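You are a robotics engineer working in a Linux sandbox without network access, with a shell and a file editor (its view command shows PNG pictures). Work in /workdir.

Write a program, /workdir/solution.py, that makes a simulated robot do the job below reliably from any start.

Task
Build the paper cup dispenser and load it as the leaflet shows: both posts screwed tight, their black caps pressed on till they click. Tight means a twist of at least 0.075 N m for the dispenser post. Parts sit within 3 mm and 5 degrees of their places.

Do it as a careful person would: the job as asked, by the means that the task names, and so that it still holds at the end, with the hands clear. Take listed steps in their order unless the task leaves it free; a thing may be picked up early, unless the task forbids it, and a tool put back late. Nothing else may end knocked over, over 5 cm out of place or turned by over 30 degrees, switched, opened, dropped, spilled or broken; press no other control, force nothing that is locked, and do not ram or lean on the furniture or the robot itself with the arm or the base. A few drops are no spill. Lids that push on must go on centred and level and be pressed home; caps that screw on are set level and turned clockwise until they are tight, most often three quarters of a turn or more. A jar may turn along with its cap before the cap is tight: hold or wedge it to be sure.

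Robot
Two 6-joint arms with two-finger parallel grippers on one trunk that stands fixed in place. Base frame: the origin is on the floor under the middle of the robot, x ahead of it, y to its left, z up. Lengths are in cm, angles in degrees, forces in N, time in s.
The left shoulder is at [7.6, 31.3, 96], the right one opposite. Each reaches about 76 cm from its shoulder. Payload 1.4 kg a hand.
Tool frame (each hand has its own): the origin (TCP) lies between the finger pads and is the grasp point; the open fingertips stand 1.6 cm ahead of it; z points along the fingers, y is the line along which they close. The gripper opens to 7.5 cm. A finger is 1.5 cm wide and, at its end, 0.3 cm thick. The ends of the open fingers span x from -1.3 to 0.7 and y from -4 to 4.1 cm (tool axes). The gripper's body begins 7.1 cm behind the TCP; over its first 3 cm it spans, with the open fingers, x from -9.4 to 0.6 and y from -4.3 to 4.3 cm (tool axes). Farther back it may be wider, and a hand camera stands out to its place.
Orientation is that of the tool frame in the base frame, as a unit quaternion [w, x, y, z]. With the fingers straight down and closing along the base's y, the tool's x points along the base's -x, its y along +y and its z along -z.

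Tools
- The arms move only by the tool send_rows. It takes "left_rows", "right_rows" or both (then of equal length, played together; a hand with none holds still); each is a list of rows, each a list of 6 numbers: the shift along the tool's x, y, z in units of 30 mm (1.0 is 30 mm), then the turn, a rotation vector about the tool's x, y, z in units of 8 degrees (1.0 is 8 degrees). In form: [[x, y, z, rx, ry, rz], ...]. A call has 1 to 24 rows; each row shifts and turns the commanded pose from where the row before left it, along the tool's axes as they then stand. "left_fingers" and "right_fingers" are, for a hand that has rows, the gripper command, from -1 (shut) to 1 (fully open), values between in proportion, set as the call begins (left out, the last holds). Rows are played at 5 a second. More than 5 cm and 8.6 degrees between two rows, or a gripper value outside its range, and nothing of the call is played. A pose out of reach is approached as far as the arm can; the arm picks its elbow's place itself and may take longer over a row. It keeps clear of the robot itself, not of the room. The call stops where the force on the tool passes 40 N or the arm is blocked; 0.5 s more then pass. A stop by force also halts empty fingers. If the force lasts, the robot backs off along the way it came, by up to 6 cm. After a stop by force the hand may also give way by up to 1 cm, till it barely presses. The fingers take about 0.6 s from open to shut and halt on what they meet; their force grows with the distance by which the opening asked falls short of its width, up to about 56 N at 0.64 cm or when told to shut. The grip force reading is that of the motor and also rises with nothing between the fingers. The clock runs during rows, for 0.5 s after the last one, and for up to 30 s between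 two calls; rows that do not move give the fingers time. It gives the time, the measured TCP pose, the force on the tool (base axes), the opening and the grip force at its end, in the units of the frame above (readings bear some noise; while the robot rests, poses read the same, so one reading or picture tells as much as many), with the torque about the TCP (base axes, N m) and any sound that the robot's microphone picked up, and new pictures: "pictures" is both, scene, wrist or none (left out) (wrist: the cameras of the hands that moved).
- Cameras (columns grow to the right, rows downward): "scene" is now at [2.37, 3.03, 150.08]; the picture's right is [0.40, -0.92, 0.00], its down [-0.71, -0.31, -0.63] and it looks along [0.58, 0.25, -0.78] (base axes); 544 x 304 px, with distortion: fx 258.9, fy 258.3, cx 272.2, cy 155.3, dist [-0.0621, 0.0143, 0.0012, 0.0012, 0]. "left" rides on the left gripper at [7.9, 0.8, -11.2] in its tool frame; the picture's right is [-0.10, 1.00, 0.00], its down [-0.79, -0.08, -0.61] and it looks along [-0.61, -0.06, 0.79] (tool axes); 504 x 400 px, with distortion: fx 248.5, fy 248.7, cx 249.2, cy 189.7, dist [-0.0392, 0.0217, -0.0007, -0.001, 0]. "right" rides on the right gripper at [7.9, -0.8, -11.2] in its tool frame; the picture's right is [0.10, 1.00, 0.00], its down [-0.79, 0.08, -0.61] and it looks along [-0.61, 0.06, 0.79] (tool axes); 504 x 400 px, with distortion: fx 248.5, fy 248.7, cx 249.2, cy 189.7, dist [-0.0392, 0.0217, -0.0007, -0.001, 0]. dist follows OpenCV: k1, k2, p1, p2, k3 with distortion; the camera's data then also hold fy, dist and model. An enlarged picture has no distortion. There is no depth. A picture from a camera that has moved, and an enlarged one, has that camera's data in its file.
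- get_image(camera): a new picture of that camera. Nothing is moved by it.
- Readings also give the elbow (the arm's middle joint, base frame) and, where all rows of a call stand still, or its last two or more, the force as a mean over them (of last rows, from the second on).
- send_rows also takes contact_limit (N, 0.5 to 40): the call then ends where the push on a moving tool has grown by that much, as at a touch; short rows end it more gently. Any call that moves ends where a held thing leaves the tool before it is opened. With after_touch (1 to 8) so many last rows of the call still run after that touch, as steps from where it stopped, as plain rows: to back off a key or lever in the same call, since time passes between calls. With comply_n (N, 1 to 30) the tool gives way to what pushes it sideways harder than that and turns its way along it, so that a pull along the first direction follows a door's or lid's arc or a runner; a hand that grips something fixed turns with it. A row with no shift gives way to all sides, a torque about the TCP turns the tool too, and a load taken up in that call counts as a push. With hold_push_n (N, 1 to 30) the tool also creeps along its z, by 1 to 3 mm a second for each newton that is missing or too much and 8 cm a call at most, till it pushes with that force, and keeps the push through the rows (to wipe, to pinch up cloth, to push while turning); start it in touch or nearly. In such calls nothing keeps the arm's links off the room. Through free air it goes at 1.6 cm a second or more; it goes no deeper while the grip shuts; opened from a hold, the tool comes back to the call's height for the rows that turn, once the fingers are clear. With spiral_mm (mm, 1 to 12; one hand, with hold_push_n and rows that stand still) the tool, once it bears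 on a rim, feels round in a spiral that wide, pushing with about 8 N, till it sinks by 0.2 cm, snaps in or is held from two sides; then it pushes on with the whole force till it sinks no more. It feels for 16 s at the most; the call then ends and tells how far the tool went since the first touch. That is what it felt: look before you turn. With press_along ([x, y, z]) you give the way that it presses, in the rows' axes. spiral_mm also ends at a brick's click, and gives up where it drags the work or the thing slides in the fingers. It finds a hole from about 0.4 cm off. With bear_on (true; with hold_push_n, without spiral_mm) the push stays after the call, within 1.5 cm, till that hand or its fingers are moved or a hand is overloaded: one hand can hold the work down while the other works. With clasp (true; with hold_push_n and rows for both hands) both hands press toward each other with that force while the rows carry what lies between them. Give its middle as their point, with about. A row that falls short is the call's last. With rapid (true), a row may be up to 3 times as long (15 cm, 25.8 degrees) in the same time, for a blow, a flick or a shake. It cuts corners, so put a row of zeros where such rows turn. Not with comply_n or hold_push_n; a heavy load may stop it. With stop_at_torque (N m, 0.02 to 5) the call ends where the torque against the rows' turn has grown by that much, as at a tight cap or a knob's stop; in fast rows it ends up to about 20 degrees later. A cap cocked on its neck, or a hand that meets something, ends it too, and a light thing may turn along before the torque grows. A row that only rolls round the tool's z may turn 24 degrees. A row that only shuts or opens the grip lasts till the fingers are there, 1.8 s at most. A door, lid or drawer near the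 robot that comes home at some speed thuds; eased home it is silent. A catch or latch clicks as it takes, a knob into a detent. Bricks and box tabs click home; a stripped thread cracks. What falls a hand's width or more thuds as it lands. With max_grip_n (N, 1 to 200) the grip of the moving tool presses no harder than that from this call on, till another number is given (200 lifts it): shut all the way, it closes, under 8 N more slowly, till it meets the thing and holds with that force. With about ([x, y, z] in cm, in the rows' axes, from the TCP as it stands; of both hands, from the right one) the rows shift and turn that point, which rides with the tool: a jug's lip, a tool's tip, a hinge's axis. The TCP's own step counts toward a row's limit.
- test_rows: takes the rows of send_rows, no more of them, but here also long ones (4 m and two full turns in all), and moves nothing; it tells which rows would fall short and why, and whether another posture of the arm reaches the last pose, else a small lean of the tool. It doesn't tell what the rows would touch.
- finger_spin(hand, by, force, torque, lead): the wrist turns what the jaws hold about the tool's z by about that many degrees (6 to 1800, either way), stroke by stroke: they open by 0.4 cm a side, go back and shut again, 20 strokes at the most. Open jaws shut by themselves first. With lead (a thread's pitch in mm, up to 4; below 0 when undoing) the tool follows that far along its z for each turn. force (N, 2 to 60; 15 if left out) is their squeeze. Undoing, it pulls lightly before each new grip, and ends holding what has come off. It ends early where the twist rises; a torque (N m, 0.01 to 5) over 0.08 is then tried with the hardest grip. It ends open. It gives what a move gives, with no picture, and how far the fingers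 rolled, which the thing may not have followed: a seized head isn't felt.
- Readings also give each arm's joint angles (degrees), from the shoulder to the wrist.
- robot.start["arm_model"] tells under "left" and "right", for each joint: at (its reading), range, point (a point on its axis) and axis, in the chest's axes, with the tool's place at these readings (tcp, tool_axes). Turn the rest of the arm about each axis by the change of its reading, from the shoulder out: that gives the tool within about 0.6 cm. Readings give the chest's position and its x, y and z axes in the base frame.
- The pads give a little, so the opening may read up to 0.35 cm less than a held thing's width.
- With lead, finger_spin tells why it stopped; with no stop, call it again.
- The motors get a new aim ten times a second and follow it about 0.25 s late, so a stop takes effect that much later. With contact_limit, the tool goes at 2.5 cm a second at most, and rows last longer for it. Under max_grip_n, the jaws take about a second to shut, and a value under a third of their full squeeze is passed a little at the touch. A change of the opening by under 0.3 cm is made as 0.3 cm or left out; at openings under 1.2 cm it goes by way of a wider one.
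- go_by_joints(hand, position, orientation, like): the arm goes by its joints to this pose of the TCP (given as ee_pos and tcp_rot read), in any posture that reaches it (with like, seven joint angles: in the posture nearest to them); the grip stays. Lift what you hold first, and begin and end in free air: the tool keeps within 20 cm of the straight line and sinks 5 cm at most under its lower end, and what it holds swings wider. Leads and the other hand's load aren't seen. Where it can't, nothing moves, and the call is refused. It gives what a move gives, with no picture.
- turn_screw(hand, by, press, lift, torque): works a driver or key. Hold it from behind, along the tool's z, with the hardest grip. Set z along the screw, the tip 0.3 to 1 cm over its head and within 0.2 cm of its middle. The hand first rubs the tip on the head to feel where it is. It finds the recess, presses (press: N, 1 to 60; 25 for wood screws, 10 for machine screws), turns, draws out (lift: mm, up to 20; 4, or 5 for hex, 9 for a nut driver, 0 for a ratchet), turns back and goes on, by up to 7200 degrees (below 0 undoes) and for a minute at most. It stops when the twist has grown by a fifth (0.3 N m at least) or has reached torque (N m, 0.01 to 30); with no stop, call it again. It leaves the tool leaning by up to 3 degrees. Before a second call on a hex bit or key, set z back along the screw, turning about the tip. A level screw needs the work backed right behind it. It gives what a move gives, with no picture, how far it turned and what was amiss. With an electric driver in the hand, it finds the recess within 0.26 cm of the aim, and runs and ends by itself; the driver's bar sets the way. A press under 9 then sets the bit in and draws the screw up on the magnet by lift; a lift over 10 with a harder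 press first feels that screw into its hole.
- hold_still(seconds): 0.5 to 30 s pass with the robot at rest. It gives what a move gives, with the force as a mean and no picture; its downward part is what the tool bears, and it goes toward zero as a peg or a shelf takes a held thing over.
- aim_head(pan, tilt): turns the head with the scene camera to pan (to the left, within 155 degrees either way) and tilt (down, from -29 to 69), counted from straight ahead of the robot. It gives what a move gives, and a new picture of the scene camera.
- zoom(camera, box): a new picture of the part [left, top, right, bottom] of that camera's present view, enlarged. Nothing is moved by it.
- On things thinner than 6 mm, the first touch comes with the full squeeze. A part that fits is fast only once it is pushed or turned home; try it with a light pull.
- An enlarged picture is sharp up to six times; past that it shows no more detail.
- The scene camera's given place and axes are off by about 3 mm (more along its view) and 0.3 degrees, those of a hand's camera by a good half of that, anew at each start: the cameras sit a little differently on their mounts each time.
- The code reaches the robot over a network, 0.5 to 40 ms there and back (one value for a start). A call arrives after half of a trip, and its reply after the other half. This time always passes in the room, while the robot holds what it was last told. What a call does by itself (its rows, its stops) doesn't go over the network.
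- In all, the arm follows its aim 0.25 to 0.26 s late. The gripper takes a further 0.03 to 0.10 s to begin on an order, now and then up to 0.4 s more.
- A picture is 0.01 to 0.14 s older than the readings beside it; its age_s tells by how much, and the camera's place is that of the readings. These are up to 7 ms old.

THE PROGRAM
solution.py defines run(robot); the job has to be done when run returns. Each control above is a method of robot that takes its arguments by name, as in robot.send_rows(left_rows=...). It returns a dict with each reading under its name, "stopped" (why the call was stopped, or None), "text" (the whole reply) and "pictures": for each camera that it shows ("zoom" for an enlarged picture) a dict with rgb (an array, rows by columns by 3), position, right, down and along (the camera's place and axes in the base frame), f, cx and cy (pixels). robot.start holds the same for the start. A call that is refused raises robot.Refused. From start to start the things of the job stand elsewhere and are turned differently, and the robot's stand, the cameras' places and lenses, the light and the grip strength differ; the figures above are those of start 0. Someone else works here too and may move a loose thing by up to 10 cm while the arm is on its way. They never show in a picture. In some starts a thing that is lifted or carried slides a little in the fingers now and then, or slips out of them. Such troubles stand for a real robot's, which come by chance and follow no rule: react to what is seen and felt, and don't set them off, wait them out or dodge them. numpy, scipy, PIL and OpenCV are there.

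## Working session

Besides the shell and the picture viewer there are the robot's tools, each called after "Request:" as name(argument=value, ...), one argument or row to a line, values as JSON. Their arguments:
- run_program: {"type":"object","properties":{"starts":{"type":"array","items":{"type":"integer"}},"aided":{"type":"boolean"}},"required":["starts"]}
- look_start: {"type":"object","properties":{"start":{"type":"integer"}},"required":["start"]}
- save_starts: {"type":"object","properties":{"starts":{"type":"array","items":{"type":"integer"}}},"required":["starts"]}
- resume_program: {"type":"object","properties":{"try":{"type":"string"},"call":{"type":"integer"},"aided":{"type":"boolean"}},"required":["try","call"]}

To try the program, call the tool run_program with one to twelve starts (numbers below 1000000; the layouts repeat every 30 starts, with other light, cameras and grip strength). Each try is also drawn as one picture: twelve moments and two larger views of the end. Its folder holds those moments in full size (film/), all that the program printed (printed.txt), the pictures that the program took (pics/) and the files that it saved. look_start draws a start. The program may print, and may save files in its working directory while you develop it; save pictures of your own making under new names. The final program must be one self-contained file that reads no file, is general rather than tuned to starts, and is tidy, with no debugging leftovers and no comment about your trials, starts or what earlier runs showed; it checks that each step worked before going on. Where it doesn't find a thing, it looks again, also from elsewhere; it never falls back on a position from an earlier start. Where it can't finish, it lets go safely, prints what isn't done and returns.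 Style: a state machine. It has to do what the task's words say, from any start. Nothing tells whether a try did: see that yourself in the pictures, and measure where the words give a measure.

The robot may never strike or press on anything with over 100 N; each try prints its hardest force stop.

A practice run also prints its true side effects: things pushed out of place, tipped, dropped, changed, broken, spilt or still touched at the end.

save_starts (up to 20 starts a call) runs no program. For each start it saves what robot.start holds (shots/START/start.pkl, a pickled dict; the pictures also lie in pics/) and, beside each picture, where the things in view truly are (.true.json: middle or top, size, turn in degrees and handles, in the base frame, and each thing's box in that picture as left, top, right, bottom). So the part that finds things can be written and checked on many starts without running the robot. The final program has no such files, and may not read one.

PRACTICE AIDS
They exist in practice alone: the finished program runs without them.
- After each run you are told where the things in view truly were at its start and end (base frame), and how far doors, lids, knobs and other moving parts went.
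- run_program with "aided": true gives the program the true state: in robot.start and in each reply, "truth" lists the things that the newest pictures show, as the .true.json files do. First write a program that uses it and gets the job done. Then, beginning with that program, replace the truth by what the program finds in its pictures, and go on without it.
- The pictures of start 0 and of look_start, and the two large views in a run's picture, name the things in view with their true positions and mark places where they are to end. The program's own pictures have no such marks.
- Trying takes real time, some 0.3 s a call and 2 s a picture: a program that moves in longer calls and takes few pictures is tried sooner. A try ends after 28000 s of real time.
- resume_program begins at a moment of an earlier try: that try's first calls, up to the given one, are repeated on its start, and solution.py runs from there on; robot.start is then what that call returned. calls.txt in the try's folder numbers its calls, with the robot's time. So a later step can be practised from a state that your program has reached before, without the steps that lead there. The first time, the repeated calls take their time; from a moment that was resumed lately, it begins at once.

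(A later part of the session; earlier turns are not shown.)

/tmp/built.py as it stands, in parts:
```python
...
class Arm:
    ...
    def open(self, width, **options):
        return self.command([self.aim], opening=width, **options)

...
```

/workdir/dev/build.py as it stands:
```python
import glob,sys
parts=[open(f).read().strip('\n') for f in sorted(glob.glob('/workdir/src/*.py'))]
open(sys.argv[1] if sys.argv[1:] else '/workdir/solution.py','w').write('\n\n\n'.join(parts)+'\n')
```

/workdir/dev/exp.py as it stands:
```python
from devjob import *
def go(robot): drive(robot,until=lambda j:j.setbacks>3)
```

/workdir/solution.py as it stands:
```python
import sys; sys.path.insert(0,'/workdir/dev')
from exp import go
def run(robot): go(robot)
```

```bash
cd /workdir && cat src/50_planner.py src/60_bench.py
```

```text
# ---------------------------------------------------------------- planning

Transfer = collections.namedtuple('Transfer', 'cost part arm grasp pick place direct', defaults=(True,))
APPROACH = 4.5  # the straight way of the fingers to a part and from it
LEEWAY = 0.3  # how much of a plan's margins may be used up by the way in which a part comes to sit in the fingers
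BENT = 46  # the least angle of the elbow at which the arm moves steadily
DETOUR = 1.5  # the cost of setting a part down on the way
TRUNK = [Body('trunk', pose(), [box((0, 17), (-20, 20), (0, 97))])]  # with the margin that the robot keeps from it
TRUNK += [Body('shoulder', pose(base), [Lathe([(0, -20), (11, -20), (11, 2), (0, 2)])]) for base in ARM_BASE.values()]


def backed(tool, distance=APPROACH):
    return tool @ pose((0, 0, -distance))


def upright_path(tool, heights):
    """Poses straight above some tool poses, stacked along a new first axis."""
    out = np.repeat(tool[None], len(heights), 0)
    out[..., 2, 3] += np.reshape(heights, (-1,) + (1,) * (tool.ndim - 2))
    return out


def posture_cost(q):
    """Grows toward the joints' limits and a stretched elbow, and a little with a twisted wrist."""
    limits = (np.maximum(14 - joint_room(q), 0) / 9) ** 2 + (np.maximum(BENT + 6 - q[..., 2], 0) / 11) ** 2
    return limits + (q[..., 4] / 70) ** 2 + (q[..., 5] / 130) ** 2


def crowding_cost(room):
    return np.where(room < 0.1, np.inf, 1.5 * np.maximum(1 - room / 0.8, 0) ** 2)


class Planner:
    """Finds grasps and ways that keep the arms clear of everything known."""

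    def __init__(self, arms, bench):
        self.arms, self.bench, self.imagined = arms, bench, []
        self.random, self.unrest = np.random.default_rng(0), 0.0
        self.regrets = []  # the arms and postures of picks that have failed

    def whim(self, count=None):
        """Random costs, which grow with the unrest, so that a plan that has failed isn't made over and over."""
        return self.unrest * self.random.uniform(0, 1, count)

    @contextlib.contextmanager
    def imagining(self, bodies):
        """Plans as if some more bodies were there."""
        self.imagined = bodies
        try:
            yield
        finally:
            self.imagined = []

    def room(self, arm, q, opening, load=None, skip=()):
        """The least distance from the arm and the points of its load to anything else, at each of some postures."""
        if len(q) > 150:
            return np.concatenate([self.room(arm, q[k:k + 150], opening, load, skip) for k in range(0, len(q), 150)])
        balls = arm.balls(q, opening, load).reshape(-1, 4)
        points, radii = np.ascontiguousarray(balls[:, :3].T), balls[:, 3]
        least = np.minimum(points[2] - TABLE - radii, 3.0)
        bodies = [t for t in self.bench.things if t not in skip and t.parent is not arm.hand]
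        for body in bodies + TRUNK + self.imagined + [other.space for other in self.arms.values() if other is not arm]:
            corners = body.corners()
            near = np.flatnonzero(points[2] - radii < corners[:, 2].max() + 3)
            for axis in (1, 0):
                span = corners[:, axis]
                near = near[np.abs(points[axis, near] - span.mean()) - radii[near] < np.ptp(span) / 2 + 3]
            if len(near):
                least[near] = np.minimum(least[near], body.distance(balls[near, :3]) - radii[near])
        return least.reshape(len(q), -1).min(1)

    def path_cost(self, arm, paths, opening, skip=(), leeway=0.0):
        """The cost of each of some short paths, for its postures and for what it comes near to."""
        cost, room = reach_costs(arm, paths, 4 - 8 * leeway), np.full(paths.shape[1], 3.0)
        for step in joints_for(arm.side, paths):
            alive = np.flatnonzero(np.isfinite(cost) & (room >= 0.1))
            if len(alive):
                room[alive] = np.minimum(room[alive], self.room(arm, step[alive], opening, skip=skip) + leeway)
        return cost + crowding_cost(room)

    def pick_costs(self, arm, tools, opening):
        """The cost of reaching in to each tool pose and of lifting the part from there."""
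        cost = self.path_cost(arm, np.stack([backed(tools, back) for back in (0, 2, APPROACH)]), opening)
        lifted = arm.hand.joints(upright_path(tools, [3])[0])
        for _, q in filter(lambda regret: regret[0] is arm, self.regrets):
            cost += 1.5 * (norm((lifted - q) * LEVER, axis=1) < 12)
        return np.maximum(cost, reach_costs(arm, upright_path(tools, [3])))

    def place_costs(self, arm, part, tools, grasp, drop, leeway=0.0):
        """The cost of lowering the part by drop to each tool pose, of letting go and of drawing back."""
        down = upright_path(tools, np.linspace(0, drop, 2 + int(drop / 3)))
        cost = self.path_cost(arm, down, grasp.width, [part], leeway)
        alive = np.isfinite(cost)
        if alive.any():
            away = np.stack([backed(tools[alive], back) for back in (0, 2, APPROACH)])
            cost[alive] = np.maximum(cost[alive], self.path_cost(arm, away, release_opening(grasp), [part], leeway))
        return cost

    def can_pick(self, part):
        starts = np.array([part.pose @ side @ turned for side in part.kind.sides for turned in part.kind.turns])
        return any(self.pick_costs(arm, starts @ grasp.tool, grasp.opening).min() < 3
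                   for grasp in sorted(part.kind.grasps, key=lambda grasp: grasp.cost) for arm in self.arms.values())

    def transfer(self, part, target, drop):
        """The best way to take a part and lower it by drop to a pose, or None."""
        kind, options, best = part.kind, [], None
        starts = np.array([part.pose @ side @ turned for side in kind.sides for turned in kind.turns])
        ends = target @ np.array(kind.turns)
        for arm, grasp in itertools.product(self.arms.values(), kind.grasps):
            floors = [reach_costs(arm, upright_path(places @ grasp.tool, [0, rise]))
                      for places, rise in ((starts, 3), (ends, drop))]
            grasp = grasp._replace(cost=grasp.cost + self.whim())
            options.append((grasp.cost + floors[0].min() + floors[1].min(), arm, grasp, floors))
        for floor, arm, grasp, (to_pick, to_place) in sorted(options, key=lambda option: option[0]):
            if floor >= (best.cost if best else np.inf):
                break
            picks, places = starts[np.isfinite(to_pick)], ends[np.isfinite(to_place)]
            pick_costs = self.pick_costs(arm, picks @ grasp.tool, grasp.opening)
            if floor - to_pick.min() + pick_costs.min() >= (best.cost if best else np.inf):
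                continue
            place_costs = self.place_costs(arm, part, places @ grasp.tool, grasp, drop)
            cost = grasp.cost + pick_costs.min() + place_costs.min()
            if cost < (best.cost if best else np.inf):
                pick = inverse(part.pose) @ picks[pick_costs.argmin()]
                best = Transfer(cost, part, arm, grasp, pick, places[place_costs.argmin()])
        return best

    def delivery(self, arm, width, target, drop):
        """The best way to lower the part that an arm holds by drop to a pose, or None."""
        part = arm.held
        grasp = Grasp(inverse(part.local), width, None, 0)
        places = target @ np.array(part.kind.turns)
        costs = self.place_costs(arm, part, places @ grasp.tool, grasp, drop, LEEWAY) + self.whim(len(places))
        best = costs.argmin()
        return Transfer(costs[best], part, arm, grasp, None, places[best]) if np.isfinite(costs[best]) else None

    def deposit(self, arm, width, place, drop):
        """The same for a place on the table. Where the fingers reach under the part, it ends as much higher."""
        plans = (self.delivery(arm, width, raised(place, rise), drop - rise) for rise in (0, 0.4, 0.8, 1.3))
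        return next(filter(None, plans), None)

    def stopovers(self, part, tilt):
        """Poses at which a part can rest at some tilt, clear of all else, the handiest first."""
        kind, bench, rest = part.kind, self.bench, part.kind.rest(tilt)
        spots = area_grid((vec(bench.front + 5, -36), vec(62, 37)), 3)
        spots[:, 2] = floor_under(spots, bench.things)
        others = [thing for thing in bench.besides(part)
                  if thing.kind is not BOARD and thing.parent in (None, bench.foot)]
        places = [pose(spot, turn_z(yaw)) @ rest for spot in spots for yaw in kind.yaws(rest, 0.7 * kind.size)]
        places.sort(key=lambda place: norm((place[:2, 3] - (40, 0)) * (1, 0.5)) + self.random.uniform(0, 20))
        for place in places:
            skin = apply(place, kind.skin)
            rim = np.vstack([skin + 1.2 * heading(angle) for angle in range(0, 360, 90)])
            level = np.ptp(floor_under(rim, bench.things)) == 0 and rim[:, 0].min() > bench.front + 1
            elsewhere = norm(place[:2, 3] - part.position[:2]) > 1
            if level and elsewhere and all(thing.distance(skin).min() > 3 for thing in others):
                yield place

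    def relay(self, part, target, drop, first_leg, built_by_then):
        """The best first leg of a way to a pose by way of the table, or None."""
        options, start, parent = [], part.pose, part.parent
        for tilt in {0, 90} & set(part.kind.tilts):
            found = []
            for place in itertools.islice(self.stopovers(part, tilt), 20 if tilt == 0 and part.kind.round else 80):
                first = first_leg(raised(place, 0.05), 2.5)
                if first:
                    part.put(place)
                    with self.imagining(built_by_then):
                        second = self.transfer(part, target, drop)
                    part.put(start, parent)
                    if second:
                        found.append(first._replace(cost=first.cost + second.cost + DETOUR + tilt / 90, direct=False))
                if len(found) == 4:
                    break
            options += found
        return cheapest(options)

    def strokes(self, arm, post, tool, length):
        """Tool poses 4 degrees apart, clockwise round a post; the indices of the given one and of a stroke's ends."""
        axis = pose(apply(tool, post.local[:3, 3]))
        tools = np.array([axis @ pose(rotation=turn_z(angle)) @ inverse(axis) @ tool for angle in range(160, -161, -4)])
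        q, given = arm.hand.joints(tools), len(tools) // 2
        free = (joint_room(q) > 5) & (self.room(arm, joints_for(arm.side, tools), 2.8, skip=[post]) > 0.7)
        free &= q[:, 2] > min(BENT, q[given, 2] - 8)
        free[given] = True
        stretches = ndimage.label(free)[0]
        within = np.flatnonzero(stretches == stretches[given])
        count = min(len(within), length // 4 + 1)
        first = within[np.convolve(posture_cost(q[within]), np.ones(count), 'valid').argmin()]
        return tools, given, first, first + count - 1

    def lookouts(self, arm, points, across=None):
        """Tool poses, best first, from which the arm's camera sees some points, if it can across a direction."""
        middle, tools, sights = points.mean(0), [], []
        gaze = unit(vec(-0.3, 0, 1))
        for bearing, tilt, distance in itertools.product(range(-120, 121, 12), (25, 40, 55), (22, 27, 33, 40)):
            axes = tool_pose((0, 0, 0), bearing, tilt)[:3, :3]
            tools.append(pose(middle - axes @ (gaze * distance + CAMERA_MOUNT[arm.side][:3, 3]), axes))
            parallel = 0 if across is None else (unit(across * (1, 1, 0)) @ heading(bearing)) ** 2
            sights.append(2.5 * parallel + distance / 15 + (55 - tilt) / 50)
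        q = joints_for(arm.side, np.array(tools))
        handy = (joint_room(q) > 6) & (q[:, 2] > BENT)
        costs = np.where(handy, sights + 0.4 * posture_cost(q) + self.whim(len(q)), np.inf)
        order = np.argsort(costs)[:min(np.isfinite(costs).sum(), 100)]
        order = order[self.room(arm, q[order], FULL_OPENING) > 2] if len(order) else order
        screens = [b for other in self.arms.values() if other is not arm for b in [other.body] + other.fingers]
        for k in order:
            eye = apply(tools[k], CAMERA_MOUNT[arm.side][:3, 3])
            costs[k] += 3 * np.any([body.hides(points, eye, 0) for body in screens], 0).mean()
        return [tools[k] for k in sorted(order, key=costs.__getitem__)]

    def way_out(self, arm):
        """The end of the short, straight move that best frees an arm from a tight place, if it is in one."""
        ways = [0 * UP, UP, -arm.pose[:3, 2]] + [unit(UP + heading(angle)) for angle in range(0, 360, 60)]
        paths = np.array([[shifted(arm.pose, way * length) for length in (1, 2.5, 4)] for way in ways])
        q = joints_for(arm.side, paths)
        room = np.minimum(self.room(arm, q.reshape(-1, 6), arm.opening, arm.load), 1).reshape(len(ways), -1)
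        return paths[np.argmax(room.sum(1) - 10 * (joint_room(q).min(1) < 0)), -1]

    def route(self, arm, goal, opening, load=None):
        """Postures that lead from the present one to the goal, each with the room that it has, or None."""
        ends = joints_for(arm.side, np.array([arm.pose, goal]))
        end_room, end_places = self.room(arm, ends, opening, load), forward(arm.side, ends)[:, :3, 3]
        for margin in (1.8, 0.9, 0.4):
            def needed(q):
                away = cdist(forward(arm.side, q)[:, :3, 3], end_places)
                return np.minimum((end_room - 0.25 * np.abs(end_room) - 0.05 + 0.05 * margin * away).min(1), margin)

            nodes = via_postures(arm.side, ends, self.random)
            nodes = np.vstack([ends, nodes[self.room(arm, nodes, opening, load) > needed(nodes)]])
            lengths, edges = cdist(nodes * LEVER, nodes * LEVER) + 3, {}
            for _ in range(500):
                total, before = dijkstra(lengths, indices=0, return_predecessors=True)
                if not np.isfinite(total[1]):
                    break
                chain = [1]
                while chain[0]:
                    chain.insert(0, before[chain[0]])
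                for a, b in zip(chain, chain[1:]):
                    if (a, b) not in edges:
                        q = np.linspace(nodes[a], nodes[b], int(lengths[a, b] / 1.2))[1:]
                        room = self.room(arm, q, opening, load)
                        if (room < needed(q)).any():
                            lengths[a, b] = lengths[b, a] = np.inf
                            break
                        edges[a, b] = np.c_[q, room]
                else:
                    steps = np.vstack([edges[edge] for edge in zip(chain, chain[1:])])
                    return steps[:, :6], steps[:, 6]
        return None


def cheapest(plans):
    return min(filter(None, plans), key=lambda plan: plan.cost, default=None)


def release_opening(grasp):
    return min(grasp.width + 1.2, FULL_OPENING)


def reach_costs(arm, paths, margin=4.0):
    """The cost of the worst posture on each of some paths, given as tool poses stacked by step and then by path."""
    costs, near = np.full(paths.shape[1], np.inf), joint_room(joints_for(arm.side, paths)).min(0) > -8
    if near.any():
        q = arm.hand.joints(paths[:, near])
        costs[near] = np.where(joint_room(q).min(0) > margin, posture_cost(q).max(0), np.inf)
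    return costs


def via_postures(side, ends, random):
    """Postures to pass through: ways out from both ends, and others high up between them."""
    tools = []
    for tool in forward(side, ends):
        inward = unit((ARM_BASE[side] - tool[:3, 3]) * (1, 1, 0))
        ways = [UP, -tool[:3, 2], unit(UP + inward)] + [turn_z(angle) @ inward for angle in (-50, -25, 0, 25, 50)]
        tools += [shifted(tool, way * length) for way in ways for length in (4, 8, 14, 21)]
    for share in np.linspace(0, 1, 40):
        q = ends[0] + share * (ends[1] - ends[0])
        out = random.uniform(26, 46) * heading(q[0] + random.normal(0, 8))
        place = ARM_BASE[side] * (1, 1, 0) + out + UP * random.uniform(90, 114)
        tools.append(pose(place, forward(side, q)[:3, :3]))
    q = joints_for(side, np.array(tools))
    return q[(joint_room(q) > 4) & (q[:, 2] > BENT)]
# ---------------------------------------------------------------- keeping track of the things

CAMERAS = ('scene', 'left', 'right')
OVERVIEW = np.array([(x, y, z) for x, z, half in ((22, 73, 54), (80, 73, 56), (66, 93, 50))
                     for y in (-half, 0, half)], float)
SEEN, PLAIN = 0.26, 0.35  # the least support for a thing's edges if it is there, and if it is there beyond doubt


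class Setback(Exception):
    """Something didn't work out, and things have to be found anew."""


class Bench:
    """Knows where the things are, and keeps that knowledge up to date by looking."""

    def __init__(self, link):
        self.link, self.belief = link, link.belief
        self.parts = [Part(kind, pose(rotation=turn_z(90))) for kind in KINDS for _ in range(kind.count)]
        self.foot, self.front = self.of(FOOT)[0], None
        self.phantoms = []  # sightings that a closer look didn't bear out

    def of(self, kind):
        return [part for part in self.parts if part.kind is kind]

    @property
    def things(self):
        """The things whose places are known."""
        return [part for part in self.parts if part.located and (part.parent is not self.foot or self.foot.located)]

    @property
    def missing(self):
        return [part for part in self.parts if not part.located and part.kind not in (LEAFLET, BOARD)]

    def besides(self, part):
        return [thing for thing in self.things if not thing.rides_on(part)]

    def place(self, part, where, parent, root):
        """Takes a part to be at a pose, with a spread given as the square root of a covariance."""
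        part.put(where, parent)
        part.located, part.score = True, 0
        self.belief.reset(part, root @ root.T)

    def pictures(self, *views):
        return [self.link.picture(*view) for view in views]

    def panorama(self, camera):
        return self.link.panorama(camera, OVERVIEW, 3 if camera == 'scene' else 2)

    def correct(self, pictures, expected=()):
        """Corrects all poses by some pictures, unless a thing that they should show isn't there."""
        fit = self.belief.fit(pictures, self.things)
        for part in expected:
            support, count = fit.match(part)
            if count > 15 and support < 0.8 * SEEN:
                fit.undo()
                part.located = False
                raise Setback('the %s is not where it was' % part.name)
        self.belief.accept(fit)
        return fit

    def best_of(self, pictures, part, starts, spread):
        """Fits a part from several poses, of which the first is the likeliest, and leaves it at the best.

        Of fits that are about as good, one that hides much more of the part than another counts for less.
        """
        fits = []
        for start, search in [(starts[0], False)] + [(start, True) for start in starts]:
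            part.put(start, part.parent)
            support, count = Fit(pictures, [part], [part], spread(part), self.things, search).match()
            fits.append((support * count / (count + 5) * (1 if start is starts[0] else 0.87), count, part.local))
        highest = max(score for score, _, _ in fits)
        most = max(count for score, count, _ in fits if score >= 0.7 * highest)
        score, _, part.local = max(fits, key=lambda fit: fit[0] * min(most, 2 * fit[1]))
        return score

    # ------------------------------------------------------------ things on the table

    def survey(self):
        """Looks with all cameras for the things whose places aren't known."""
        wholes = self.pictures(*[(camera,) for camera in CAMERAS])
        panoramas = [self.panorama(camera) for camera in CAMERAS]
        self.complete(wholes[:1], [LEAFLET])
        search = self.complete(panoramas[:1], [BOARD, FOOT])
        if self.things:
            nearest = min(thing.corners()[:, 0].min() for thing in self.things)
            self.front = self.front or search.scans[0].front_edge(nearest - 1)
            for pictures in (wholes[:1], wholes[1:2], wholes[2:], panoramas):
                self.correct(pictures)
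            self.complete(panoramas, KINDS[2:])

    def complete(self, pictures, kinds):
        known = self.things
        search = Search(pictures, known, self.front or BENCH[0][0], self.phantoms)
        for part in self.parts:
            if part.kind in kinds and not part.located:
                sighting = search.find(part.kind)
                if sighting.score > (SURE if part.kind in (LEAFLET, BOARD) else DOUBTFUL):
                    twins = [sighting.part.pose @ turned for turned in part.kind.turns]
                    part.put(min(twins, key=lambda twin: gap(twin, part.pose)[1]) if part is self.foot else twins[0])
                    self.place(part, part.pose, None, rest_spread(part, 0.6))
                    known[:] = self.things
                    self.belief.accept(self.belief.fit(pictures, [part], known))
        return search

    def check(self):
        """Forgets the places of the things that the scene camera no longer sees there."""
        search = Search([self.panorama('scene')], self.things)
        built = [thing for thing in self.things if thing.rides_on(self.foot)]
        for part in self.things:
            if part is self.foot and len(built) > 1:
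                self.check_dispenser(search.pictures, built)
            elif part.parent is None and part.kind is not LEAFLET:
                search.known[:] = self.besides(part)
                search.prepare(part.kind)
                twin = Part(part.kind, part.pose)
                score = search.judge(twin)
                hidden = search.scans[0].colour(part)[1] < 0.5
                if not hidden and (score < 0.5 * part.score or score < 0.1 or norm(twin.middle - part.middle) > 0.8):
                    part.located = False
                part.score = score * (not hidden)

    def check_dispenser(self, pictures, built):
        """Follows the foot and what is built on it where they have been pushed a little, else forgets their place."""
        foot = self.foot
        fit = Fit(pictures, built, [foot], rest_spread(foot, 0.8), self.things)
        seen_at, foot.score = foot.pose, fit.match()[0]
        fit.undo()
        foot.located = foot.score > 1.2 * PLAIN
        if foot.located and differ(foot.pose, seen_at, 0.25, 1):
            self.place(foot, seen_at, None, rest_spread(foot))
            self.correct(pictures)

    def examine(self, part):
        """Makes sure, in enlarged pictures, that a part is there and which way round it lies."""
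        kind, starts = part.kind, [part.pose]
        pictures = self.pictures(*[(camera, part.corners()) for camera in CAMERAS])
        if kind.round and len(kind.sides) == 1:
            starts.append(part.pose @ kind.flip)
        if kind is CAP:
            turned = [pose(rotation=turn_z(yaw)) @ rest for rest in kind.rests for yaw in kind.yaws(rest, 1.2)]
            starts += [shifted(start, part.middle - apply(start, (0, 0, kind.height / 2))) for start in turned]
        needed = SEEN if kind is TUBE or is_among(part, self.phantoms) else PLAIN
        part.located = self.best_of(pictures, part, starts, rest_spread) > needed
        if part.located:
            self.place(part, part.pose, None, rest_spread(part))
            self.correct(pictures)
        else:
            self.phantoms.append(Part(kind, part.pose))

    # ------------------------------------------------------------ things in the hand and on the foot

    def expect_slip(self, part, size=1.0):
        root = size * slip_spread(part)
        self.belief.loosen(part, root @ root.T)

    def find_in_hand(self, arm, *cameras):
        """Finds how the part sits in the fingers, even after a slide, and tells whether it could."""
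        part, tool = arm.held, arm.pose @ pose(FINGERTIP / 2)
        pictures = self.pictures(*[(camera, part.corners(), 1.8) for camera in (arm.side, *cameras)])
        slides = np.diag((0.8, 0, 0.8, 0, 12, 0))[[0, 2, 4]]
        sizes = (-1, 1) if part.kind is CAP else (-1, 1, -2.2, 2.2)  # a cap that slid farther would have fallen
        steps = [np.zeros(6)] + [size * step for size in sizes for step in slides]
        starts = [tool @ twist(step) @ inverse(tool) @ part.pose for step in steps]
        if differ(part.local, arm.as_taken, 0.5, 8):
            starts.append(arm.pose @ arm.as_taken)
        if not part.kind.round:
            pivot = pose(tool[:3, 3], part.pose[:3, :3])
            starts += [pivot @ pose(rotation=turn_z(yaw)) @ inverse(pivot) @ part.pose for yaw in (-24, -12, 12, 24)]
        before = part.local
        found = self.best_of(pictures, part, starts, lambda held: 2 * slip_spread(held)) > 0.7 * SEEN
        if not found:
            part.local = before
        self.place(part, part.pose, arm.hand, slip_spread(part))
        self.correct(pictures)
        return found

    def find_on_foot(self, part, place, cameras):
        """Looks for a part at its place on the foot, on the way down there or askew on top, and tells if it is."""
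        fitting = part.kind.fitting
        heights = [0, 0.4, 0.8, *np.arange(1.4, fitting.rims[0].height - fitting.seat + 0.8, 0.8)]
        starts = [self.foot.pose @ raised(place, height) for height in heights]
        part.put(starts[0], self.foot)
        part.located = False
        pictures = self.pictures(*[(camera, part.corners((-1, heights[-1] + part.kind.height))) for camera in cameras])
        self.correct(pictures)
        score = self.best_of(pictures, part, starts, seat_spread)
        if score < PLAIN and part.kind in (CAP, LID, COLLAR):
            perch = self.foot.pose @ raised(place, fitting.rims[0].height - fitting.seat - 0.4)
            askew = [perch @ pose(rotation=turn(tilt * heading(way))) for tilt in (15, 32) for way in range(0, 360, 60)]
            score = self.best_of(pictures, part, [part.pose] + askew, lambda loose: 2 * seat_spread(loose))
        part.located = score > 0.8 * SEEN
        if part.located:
            self.place(part, part.pose, self.foot, seat_spread(part))
            self.correct(pictures)
        return part.located


def slip_spread(part):
    tool = part.parent.pose
    return spread_of(part, tool[:3, :3], apply(tool, FINGERTIP / 2), (0.15, 0.07, 0.15, 1.5, 2.2, 1.5))


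def seat_spread(part):
    return spread_of(part, np.eye(3), part.position, (0.1, 0.1, 0.2, 2.5, 2.5, 1))
```

```bash
cd /workdir && python dev/build.py && cp solution.py dev/v2.py && python - <<'E'
import ast,re
s=open('solution.py').read()
t=ast.parse(s)
names=set()
for n in ast.walk(t):
    if isinstance(n,(ast.FunctionDef,ast.ClassDef)): names.add(n.name)
    elif isinstance(n,ast.Name) and isinstance(n.ctx,ast.Store): names.add(n.id)
    elif isinstance(n,ast.Attribute) and isinstance(n.ctx,ast.Store): names.add(n.attr)
    elif isinstance(n,ast.arg): names.add(n.arg)
    elif isinstance(n,ast.alias): names.add(n.asname or n.name)
print([n for n in names if len(re.findall(r'\b%s\b'%re.escape(n),s))<2])
E
df -h /workdir | tail -1; du -sh runs
```

```text
['__len__']
/dev/vda        252G   23G   60G  28% /
21G	runs
```

Request:
run_program(
  starts=[390,391,392,393,394,395,396,397,398,399],
)

```text
start 390: the program ran to its end; ended at 1223 s after 949 calls; force stops 0; side effects: none; picture: runs/035_start390/film.png
truly, at the start (base frame, cm): dispenser foot middle [54.8, 16.5, 74.1], turned -90.0 degrees; blue ring plate middle [49.3, 47.0, 75.0], turned 0.0 degrees; rubber collar middle [52.3, 36.0, 74.9], turned -90.0 degrees; clear dispenser tube middle [69.2, 39.4, 78.4], turned 72.0 degrees; white ring plate middle [49.3, -14.0, 75.0], turned 0.0 degrees; tasting cup stack middle [71.0, 2.6, 78.6], turned -23.0 degrees; dispenser lid middle [50.4, -2.2, 75.2], turned -24.0 degrees; dispenser post middle [62.8, 48.5, 83.1], turned -90.0 degrees; dispenser post middle [62.8, -15.5, 83.1], turned -90.0 degrees; post cap middle [45.4, 26.1, 74.0], turned -112.0 degrees; post cap middle [49.7, 6.4, 74.0], turned -138.0 degrees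; second dispenser parts board middle [53.3, -8.5, 73.9], turned -90.0 degrees; first dispenser parts board middle [53.3, 41.5, 73.9], turned -90.0 degrees
truly, at the end (base frame, cm): dispenser foot middle [54.8, 16.5, 74.1], turned -90.0 degrees; blue ring plate middle [54.9, 16.5, 81.8], turned -90.0 degrees; rubber collar middle [54.9, 16.5, 82.5], turned -130.0 degrees; clear dispenser tube middle [54.9, 16.6, 87.6], turned 48.0 degrees; white ring plate middle [54.9, 16.5, 91.0], turned 90.0 degrees; tasting cup stack middle [55.0, 16.5, 84.0], turned -17.0 degrees; dispenser lid middle [54.9, 16.5, 93.3], turned 4.0 degrees; dispenser post middle [54.9, 21.7, 83.5], turned -119.0 degrees; dispenser post middle [54.8, 11.3, 83.5], turned -63.0 degrees; post cap middle [54.9, 21.7, 92.4], turned -103.0 degrees; post cap middle [54.8, 11.3, 92.4], turned -139.0 degrees; first dispenser parts board middle [53.3, 41.5, 73.9], turned -90.0 degrees
Setback: the cups has slid in the fingers.
The dispenser is built and loaded.

start 391: the program ran to its end; ended at 1219 s after 997 calls; force stops 0; side effects: none; picture: runs/035_start391/film.png
truly, at the start (base frame, cm): dispenser foot middle [49.8, 6.5, 74.1], turned -107.0 degrees; blue ring plate middle [39.5, 36.4, 75.0], turned 4.0 degrees; rubber collar middle [43.3, 25.6, 74.9], turned -86.0 degrees; clear dispenser tube middle [53.8, 25.6, 78.8], turned 138.0 degrees; white ring plate middle [44.3, -24.0, 75.0], turned 0.0 degrees; tasting cup stack middle [61.2, -10.8, 79.4], turned -171.0 degrees; dispenser lid middle [45.2, -12.0, 75.2], turned -113.0 degrees; dispenser post middle [52.9, 38.9, 83.1], turned -86.0 degrees; dispenser post middle [57.8, -25.5, 83.1], turned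 -90.0 degrees; post cap middle [33.9, 27.6, 74.8], turned -72.0 degrees; post cap middle [33.4, -14.7, 74.0], turned 92.0 degrees; second dispenser parts board middle [48.3, -18.5, 73.9], turned -90.0 degrees; first dispenser parts board middle [43.9, 31.2, 73.9], turned -86.0 degrees
truly, at the end (base frame, cm): dispenser foot middle [49.5, 6.4, 74.1], turned -110.0 degrees; blue ring plate middle [49.5, 6.5, 81.8], turned -110.0 degrees; rubber collar middle [49.5, 6.5, 82.5], turned -105.0 degrees; clear dispenser tube middle [49.4, 6.5, 87.6], turned 128.0 degrees; white ring plate middle [49.4, 6.4, 91.0], turned 70.0 degrees; tasting cup stack middle [49.5, 6.4, 84.0], turned -151.0 degrees; dispenser lid middle [49.5, 6.4, 93.3], turned -92.0 degrees; dispenser post middle [51.2, 11.3, 83.5], turned -125.0 degrees; dispenser post middle [47.7, 1.5, 83.5], turned -57.0 degrees; post cap middle [51.2, 11.3, 92.4], turned -72.0 degrees; post cap middle [47.7, 1.5, 92.4], turned 82.0 degrees; first dispenser parts board middle [43.9, 31.2, 73.9], turned -86.0 degrees; second dispenser parts board middle [48.3, -18.5, 73.9], turned -90.0 degrees
Setback: the post has slid in the fingers.
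Setback: the post has slid in the fingers.
Setback: the post is not in the fingers.
The dispenser is built and loaded.

start 392: the program ran to its end; ended at 1272 s after 962 calls; force stops 0; side effects: none; picture: runs/035_start392/film.png
truly, at the start (base frame, cm): dispenser foot middle [52.7, 13.2, 74.1], turned -83.0 degrees; blue ring plate middle [49.3, 42.0, 75.0], turned 0.0 degrees; rubber collar middle [52.3, 31.0, 74.9], turned -90.0 degrees; clear dispenser tube middle [70.2, 28.2, 78.0], turned -86.0 degrees; white ring plate middle [49.3, -19.0, 75.0], turned 0.0 degrees; tasting cup stack middle [69.0, -8.1, 78.6], turned -108.0 degrees; dispenser lid middle [52.3, -8.0, 75.2], turned -90.0 degrees; dispenser post middle [62.8, 43.5, 83.1], turned -90.0 degrees; dispenser post middle [62.8, -20.5, 83.1], turned -90.0 degrees; post cap middle [48.0, 23.9, 73.8], turned -174.0 degrees; post cap middle [50.8, 1.5, 74.0], turned -133.0 degrees; second dispenser parts board middle [53.3, -13.5, 73.9], turned -90.0 degrees; first dispenser parts board middle [53.3, 36.5, 73.9], turned -90.0 degrees
truly, at the end (base frame, cm): dispenser foot middle [52.7, 13.2, 74.1], turned -83.0 degrees; blue ring plate middle [52.7, 13.2, 81.8], turned -83.0 degrees; rubber collar middle [52.8, 13.2, 82.5], turned -117.0 degrees; clear dispenser tube middle [52.8, 13.3, 87.6], turned -84.0 degrees; white ring plate middle [52.8, 13.2, 91.0], turned -83.0 degrees; tasting cup stack middle [52.8, 13.1, 84.0], turned -91.0 degrees; dispenser lid middle [52.8, 13.2, 93.3], turned -75.0 degrees; dispenser post middle [52.1, 18.4, 83.5], turned -117.0 degrees; dispenser post middle [53.3, 8.0, 83.5], turned -66.0 degrees; post cap middle [53.3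, 8.0, 92.4], turned -41.0 degrees; post cap middle [52.1, 18.4, 92.4], turned -117.0 degrees; first dispenser parts board middle [53.3, 36.5, 73.9], turned -90.0 degrees
Setback: a move was stopped in row 3 (left hand): the held thing left the tool.
The dispenser is built and loaded.

start 393: the program ran to its end; ended at 1029 s after 834 calls; force stops 0; side effects: none; picture: runs/035_start393/film.png
truly, at the start (base frame, cm): dispenser foot middle [50.2, -2.1, 74.1], turned -85.0 degrees; blue ring plate middle [44.8, 31.5, 75.0], turned -2.0 degrees; rubber collar middle [47.4, 20.4, 74.9], turned -92.0 degrees; clear dispenser tube middle [64.8, 16.6, 78.4], turned -85.0 degrees; white ring plate middle [44.3, -29.0, 75.0], turned 0.0 degrees; tasting cup stack middle [61.2, -19.8, 79.4], turned 84.0 degrees; dispenser lid middle [47.1, -19.4, 75.2], turned 120.0 degrees; dispenser post middle [58.3, 32.6, 83.1], turned -92.0 degrees; dispenser post middle [57.8, -30.5, 83.1], turned -90.0 degrees; post cap middle [39.1, 17.0, 74.8], turned -178.0 degrees; post cap middle [39.9, -9.9, 73.8], turned 6.0 degrees; second dispenser parts board middle [48.3, -23.5, 73.9], turned -90.0 degrees; first dispenser parts board middle [48.6, 25.9, 73.9], turned -92.0 degrees
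truly, at the end (base frame, cm): dispenser foot middle [50.3, -2.1, 74.1], turned -85.0 degrees; blue ring plate middle [50.3, -2.1, 81.8], turned -85.0 degrees; rubber collar middle [50.3, -2.1, 82.5], turned -111.0 degrees; clear dispenser tube middle [50.3, -2.2, 87.6], turned -132.0 degrees; white ring plate middle [50.3, -2.1, 91.0], turned 95.0 degrees; tasting cup stack middle [50.3, -2.1, 84.0], turned 109.0 degrees; dispenser lid middle [50.4, -2.1, 93.3], turned 144.0 degrees; dispenser post middle [49.8, 3.1, 83.5], turned -116.0 degrees; dispenser post middle [50.8, -7.3, 83.5], turned -65.0 degrees; post cap middle [49.8, 3.1, 92.4], turned 159.0 degrees; post cap middle [50.8, -7.3, 92.4], turned -34.0 degrees; first dispenser parts board middle [48.6, 25.9, 73.9], turned -92.0 degrees; second dispenser parts board middle [48.3, -23.5, 73.9], turned -90.0 degrees
Setback: the cap is not where it was.
The dispenser is built and loaded.

start 394: the program ran to its end; ended at 1082 s after 888 calls; force stops 0; side effects: none; picture: runs/035_start394/film.png
truly, at the start (base frame, cm): dispenser foot middle [50.4, 7.7, 74.1], turned -98.0 degrees; blue ring plate middle [44.8, 35.8, 75.0], turned -3.0 degrees; rubber collar middle [45.6, 26.2, 74.9], turned -47.0 degrees; clear dispenser tube middle [68.3, 29.1, 75.7], turned 83.0 degrees; white ring plate middle [43.0, -24.0, 75.0], turned 0.0 degrees; tasting cup stack middle [54.7, -8.6, 79.4], turned 59.0 degrees; dispenser lid middle [46.4, -14.3, 75.2], turned 9.0 degrees; dispenser post middle [58.4, 36.6, 83.1], turned -93.0 degrees; dispenser post middle [56.5, -25.6, 83.1], turned -90.0 degrees; post cap middle [40.8, 19.9, 74.8], turned -8.0 degrees; post cap middle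 [39.7, -4.0, 74.0], turned -30.0 degrees; second dispenser parts board middle [47.0, -18.5, 73.9], turned -90.0 degrees; first dispenser parts board middle [48.6, 30.1, 73.9], turned -93.0 degrees
truly, at the end (base frame, cm): dispenser foot middle [50.5, 7.7, 74.1], turned -98.0 degrees; blue ring plate middle [50.5, 7.7, 81.8], turned -98.0 degrees; rubber collar middle [50.4, 7.7, 82.5], turned -84.0 degrees; clear dispenser tube middle [50.4, 7.7, 87.6], turned 115.0 degrees; white ring plate middle [50.5, 7.7, 91.0], turned -98.0 degrees; tasting cup stack middle [50.4, 7.7, 84.0], turned 66.0 degrees; dispenser lid middle [50.4, 7.7, 93.3], turned 30.0 degrees; dispenser post middle [51.2, 12.9, 83.5], turned -120.0 degrees; dispenser post middle [49.8, 2.6, 83.5], turned -68.0 degrees; post cap middle [51.2, 12.9, 92.4], turned -17.0 degrees; post cap middle [49.8, 2.6, 92.4], turned -18.0 degrees; first dispenser parts board middle [48.5, 30.1, 73.9], turned -93.0 degrees; second dispenser parts board middle [47.0, -18.5, 73.9], turned -90.0 degrees
Setback: a move was stopped in row 8 (right hand): the held thing left the tool.
The dispenser is built and loaded.

start 395: the program ran to its end; ended at 1180 s after 972 calls; force stops 0; side effects: none; picture: runs/035_start395/film.png
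truly, at the start (base frame, cm): dispenser foot middle [44.4, 3.2, 74.1], turned -101.0 degrees; blue ring plate middle [39.3, 32.0, 75.0], turned 0.0 degrees; rubber collar middle [42.3, 21.0, 74.9], turned -90.0 degrees; clear dispenser tube middle [63.3, 32.3, 78.0], turned -46.0 degrees; white ring plate middle [37.2, -28.3, 75.0], turned -3.0 degrees; tasting cup stack middle [54.8, -1.7, 75.4], turned 176.0 degrees; dispenser lid middle [43.0, -19.0, 75.2], turned -75.0 degrees; dispenser post middle [52.8, 33.5, 83.1], turned -90.0 degrees; dispenser post middle [50.6, -30.5, 83.1], turned -93.0 degrees; post cap middle [28.5, 22.1, 74.0], turned 38.0 degrees; post cap middle [31.4, -18.9, 74.8], turned 34.0 degrees; second dispenser parts board middle [41.5, -23.0, 73.9], turned -93.0 degrees; first dispenser parts board middle [43.3, 26.5, 73.9], turned -90.0 degrees; dispenser leaflet middle [74.5, -9.1, 86.3], turned -80.0 degrees
truly, at the end (base frame, cm): dispenser foot middle [44.5, 3.3, 74.1], turned -100.0 degrees; blue ring plate middle [44.6, 3.4, 81.8], turned -100.0 degrees; rubber collar middle [44.6, 3.4, 82.5], turned -144.0 degrees; clear dispenser tube middle [44.5, 3.4, 87.6], turned -99.0 degrees; white ring plate middle [44.5, 3.4, 91.0], turned 80.0 degrees; tasting cup stack middle [44.6, 3.4, 84.1], turned 36.0 degrees; dispenser lid middle [44.6, 3.4, 93.3], turned -56.0 degrees; dispenser post middle [45.4, 8.5, 83.5], turned -120.0 degrees; dispenser post middle [43.6, -1.8, 83.5], turned -56.0 degrees; post cap middle [45.4, 8.5, 92.4], turned 127.0 degrees; post cap middle [43.6, -1.8, 92.4], turned 44.0 degrees; first dispenser parts board middle [43.3, 26.5, 73.9], turned -90.0 degrees; second dispenser parts board middle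 [41.5, -23.0, 73.9], turned -93.0 degrees
Setback: the cups does not go in.
The dispenser is built and loaded.

start 396: the program ran to its end; ended at 1124 s after 871 calls; force stops 0; side effects: none; picture: runs/035_start396/film.png
truly, at the start (base frame, cm): dispenser foot middle [41.0, 11.0, 74.1], turned -94.0 degrees; blue ring plate middle [39.7, 41.4, 75.0], turned 2.0 degrees; rubber collar middle [40.0, 32.6, 74.9], turned 89.0 degrees; clear dispenser tube middle [56.8, 34.8, 78.8], turned 85.0 degrees; white ring plate middle [39.3, -19.0, 75.0], turned 0.0 degrees; tasting cup stack middle [63.2, -14.2, 78.6], turned -178.0 degrees; dispenser lid middle [40.4, -7.2, 75.2], turned -76.0 degrees; dispenser post middle [53.1, 43.5, 83.1], turned -88.0 degrees; dispenser post middle [52.8, -20.5, 83.1], turned -90.0 degrees; post cap middle [29.4, 34.5, 73.8], turned -93.0 degrees; post cap middle [28.6, -13.3, 74.0], turned 128.0 degrees; second dispenser parts board middle [43.3, -13.5, 73.9], turned -90.0 degrees; first dispenser parts board middle [43.9, 36.1, 73.9], turned -88.0 degrees
truly, at the end (base frame, cm): dispenser foot middle [41.2, 11.1, 74.1], turned -92.0 degrees; blue ring plate middle [41.2, 11.1, 81.8], turned -93.0 degrees; rubber collar middle [41.2, 11.2, 82.5], turned 49.0 degrees; clear dispenser tube middle [41.2, 11.2, 87.6], turned 49.0 degrees; white ring plate middle [41.2, 11.2, 91.0], turned 88.0 degrees; tasting cup stack middle [41.2, 11.1, 84.0], turned -157.0 degrees; dispenser lid middle [41.3, 11.1, 93.3], turned -59.0 degrees; dispenser post middle [41.4, 16.3, 83.5], turned -120.0 degrees; dispenser post middle [40.9, 5.9, 83.5], turned -50.0 degrees; post cap middle [40.9, 5.9, 92.4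], turned 63.0 degrees; post cap middle [41.4, 16.3, 92.4], turned 126.0 degrees; first dispenser parts board middle [43.9, 36.1, 73.9], turned -88.0 degrees; second dispenser parts board middle [43.3, -13.6, 73.9], turned -90.0 degrees
The dispenser is built and loaded.

start 397: the program ran to its end; ended at 1050 s after 878 calls; force stops 0; side effects: none; picture: runs/035_start397/film.png
truly, at the start (base frame, cm): dispenser foot middle [48.3, 5.6, 74.1], turned -116.0 degrees; blue ring plate middle [44.3, 37.0, 75.0], turned 0.0 degrees; rubber collar middle [47.3, 26.0, 74.9], turned -90.0 degrees; clear dispenser tube middle [71.0, 27.2, 78.0], turned 133.0 degrees; white ring plate middle [41.6, -23.5, 75.0], turned -4.0 degrees; tasting cup stack middle [54.1, -10.4, 79.4], turned -98.0 degrees; dispenser lid middle [46.8, -14.8, 75.2], turned 178.0 degrees; dispenser post middle [57.8, 38.5, 83.1], turned -90.0 degrees; dispenser post middle [54.9, -25.9, 83.1], turned -94.0 degrees; post cap middle [36.4, 22.0, 74.8], turned -155.0 degrees; post cap middle [38.9, -8.0, 74.8], turned 98.0 degrees; second dispenser parts board middle [45.9, -18.3, 73.9], turned -94.0 degrees; first dispenser parts board middle [48.3, 31.5, 73.9], turned -90.0 degrees
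truly, at the end (base frame, cm): dispenser foot middle [48.3, 5.5, 74.1], turned -116.0 degrees; blue ring plate middle [48.3, 5.5, 81.8], turned -116.0 degrees; rubber collar middle [48.3, 5.5, 82.5], turned -136.0 degrees; clear dispenser tube middle [48.4, 5.5, 87.6], turned 108.0 degrees; white ring plate middle [48.4, 5.5, 91.0], turned 64.0 degrees; tasting cup stack middle [48.3, 5.4, 84.0], turned -85.0 degrees; dispenser lid middle [48.4, 5.5, 93.3], turned -162.0 degrees; dispenser post middle [50.6, 10.2, 83.5], turned -127.0 degrees; dispenser post middle [46.1, 0.9, 83.5], turned -61.0 degrees; post cap middle [50.6, 10.2, 92.4], turned -161.0 degrees; post cap middle [46.1, 0.9, 92.4], turned 113.0 degrees; first dispenser parts board middle [48.3, 31.5, 73.9], turned -90.0 degrees; second dispenser parts board middle [45.9, -18.3, 73.9], turned -94.0 degrees
Setback: the lid is not where it was.
The dispenser is built and loaded.

start 398: the program ran to its end; ended at 1138 s after 903 calls; force stops 0; side effects: none; picture: runs/035_start398/film.png
truly, at the start (base frame, cm): dispenser foot middle [52.8, 2.0, 74.1], turned -69.0 degrees; blue ring plate middle [49.2, 31.2, 75.0], turned 0.0 degrees; rubber collar middle [50.0, 21.2, 74.9], turned 26.0 degrees; clear dispenser tube middle [70.8, 11.8, 75.7], turned 50.0 degrees; white ring plate middle [49.3, -29.0, 75.0], turned 0.0 degrees; tasting cup stack middle [63.0, -16.6, 79.4], turned 118.0 degrees; dispenser lid middle [52.3, -18.0, 75.2], turned -90.0 degrees; dispenser post middle [62.7, 32.7, 83.1], turned -90.0 degrees; dispenser post middle [62.8, -30.5, 83.1], turned -90.0 degrees; post cap middle [38.0, 17.0, 73.8], turned 82.0 degrees; post cap middle [38.2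, -18.6, 73.8], turned -94.0 degrees; second dispenser parts board middle [53.3, -23.5, 73.9], turned -90.0 degrees; first dispenser parts board middle [53.2, 25.7, 73.9], turned -90.0 degrees
truly, at the end (base frame, cm): dispenser foot middle [52.8, 1.9, 74.1], turned -70.0 degrees; blue ring plate middle [52.8, 1.9, 81.8], turned -70.0 degrees; rubber collar middle [52.9, 1.9, 82.5], turned 4.0 degrees; clear dispenser tube middle [52.9, 1.9, 87.6], turned -93.0 degrees; white ring plate middle [52.8, 1.9, 91.0], turned 110.0 degrees; tasting cup stack middle [52.8, 1.9, 84.0], turned 127.0 degrees; dispenser lid middle [53.0, 1.9, 93.3], turned -70.0 degrees; dispenser post middle [51.0, 6.8, 83.5], turned -120.0 degrees; dispenser post middle [54.6, -3.0, 83.5], turned -61.0 degrees; post cap middle [51.0, 6.8, 92.4], turned 153.0 degrees; post cap middle [54.6, -3.0, 92.4], turned 148.0 degrees; first dispenser parts board middle [53.1, 25.7, 73.9], turned -90.0 degrees; second dispenser parts board middle [53.3, -23.5, 73.9], turned -90.0 degrees
The dispenser is built and loaded.

start 399: the program ran to its end; ended at 1172 s after 958 calls; force stops 0; side effects: none; picture: runs/035_start399/film.png
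truly, at the start (base frame, cm): dispenser foot middle [47.6, 13.1, 74.1], turned -112.0 degrees; blue ring plate middle [44.3, 42.0, 75.0], turned 0.0 degrees; rubber collar middle [47.3, 31.0, 74.9], turned -90.0 degrees; clear dispenser tube middle [67.5, 33.2, 78.0], turned -55.0 degrees; white ring plate middle [44.3, -19.0, 75.0], turned 0.0 degrees; tasting cup stack middle [66.7, -3.5, 78.6], turned -127.0 degrees; dispenser lid middle [47.5, -9.9, 75.2], turned -98.0 degrees; dispenser post middle [57.8, 43.5, 83.1], turned -90.0 degrees; dispenser post middle [57.8, -20.5, 83.1], turned -90.0 degrees; post cap middle [32.9, 33.0, 73.8], turned 81.0 degrees; post cap middle [36.0, 0.2, 74.0], turned 82.0 degrees; first dispenser parts board middle [48.3, 36.5, 73.9], turned -90.0 degrees
truly, at the end (base frame, cm): dispenser foot middle [47.6, 13.0, 74.1], turned -112.0 degrees; blue ring plate middle [47.6, 13.1, 81.8], turned -112.0 degrees; rubber collar middle [47.6, 13.1, 82.5], turned -62.0 degrees; clear dispenser tube middle [47.6, 13.1, 87.6], turned -77.0 degrees; white ring plate middle [47.6, 13.0, 91.0], turned 68.0 degrees; tasting cup stack middle [47.6, 13.1, 84.0], turned -98.0 degrees; dispenser lid middle [47.7, 13.0, 93.3], turned -80.0 degrees; dispenser post middle [49.5, 17.9, 83.5], turned -113.0 degrees; dispenser post middle [45.6, 8.2, 83.5], turned -64.0 degrees; post cap middle [49.5, 17.9, 92.4], turned -91.0 degrees; post cap middle [45.6, 8.2, 92.4], turned 99.0 degrees; first dispenser parts board middle [48.3, 36.5, 73.9], turned -90.0 degrees
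Setback: the cap has not clicked.
The dispenser is built and loaded.
```

```bash
cd /workdir && ls runs/035_start390 && for s in 390 391 392 393 394 395 396 397 398 399; do echo "== $s"; cat runs/035_start$s/printed.txt | head -8; done; head -5 runs/035_start390/calls.txt | cut -c1-300; cat dev/posts.py | head -40
```

```text
calls.txt
film
film.png
pics
printed.txt
solution.py
== 390
Setback: the cups has slid in the fingers.
The dispenser is built and loaded.
== 391
Setback: the post has slid in the fingers.
Setback: the post has slid in the fingers.
Setback: the post is not in the fingers.
The dispenser is built and loaded.
== 392
Setback: a move was stopped in row 3 (left hand): the held thing left the tool.
The dispenser is built and loaded.
== 393
Setback: the cap is not where it was.
The dispenser is built and loaded.
== 394
Setback: a move was stopped in row 8 (right hand): the held thing left the tool.
The dispenser is built and loaded.
== 395
Setback: the cups does not go in.
The dispenser is built and loaded.
== 396
The dispenser is built and loaded.
== 397
Setback: the lid is not where it was.
The dispenser is built and loaded.
== 398
The dispenser is built and loaded.
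== 399
Setback: the cap has not clicked.
The dispenser is built and loaded.
1 1.3 s aim_head
2 3.2 s send_rows
3 5.6 s send_rows
4 5.6 s zoom
5 5.6 s zoom
import pickle,glob,sys,numpy as np
for d in sorted(sum([glob.glob('/workdir/runs/%s*'%a) for a in sys.argv[1:]],[])):
    L=pickle.load(open(d+'/log.pkl','rb'))['log']; cur=None; rows={}
    for i,e in enumerate(L):
        a=e['args']; r=e['reply']
        if 'stop_at_torque' in a and r.get('truth'):
            side='left' if 'left_rows' in a else 'right'; p=np.array(r[side+'_ee_pos'])
            def yaw(r):
                ts=[x for x in r['truth'] if 'dispenser post' in x['name']]; f=[x for x in r['truth'] if 'foot' in x['name']]
                t=min(ts,key=lambda x:np.hypot(*(x['centre'][:2]-p[:2]))); return t['yaw']-f[0]['yaw'],t['centre'][1]>f[0]['centre'][1]
            try: y0,k=yaw(L[i-1]['reply']); y1,_=yaw(r)
            except Exception: continue
            rows.setdefault(k,[]).append((y0,y1,bool(r['stopped']),r[side+'_torque'][2],len(a[side+'_rows'])))
    for k,R in rows.items():
        tot=0; out=[]; last=R[0][0]
        for y0,y1,st,T,n in R:
            tot+=(last-y1+20)%360-20; last=y1
            if tot>1290 or st: out.append('%d%s(%.2f)'%(tot,'S' if st else '',T))
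        print(d.split('_')[-1],'L' if k else 'R',' '.join(out))
```

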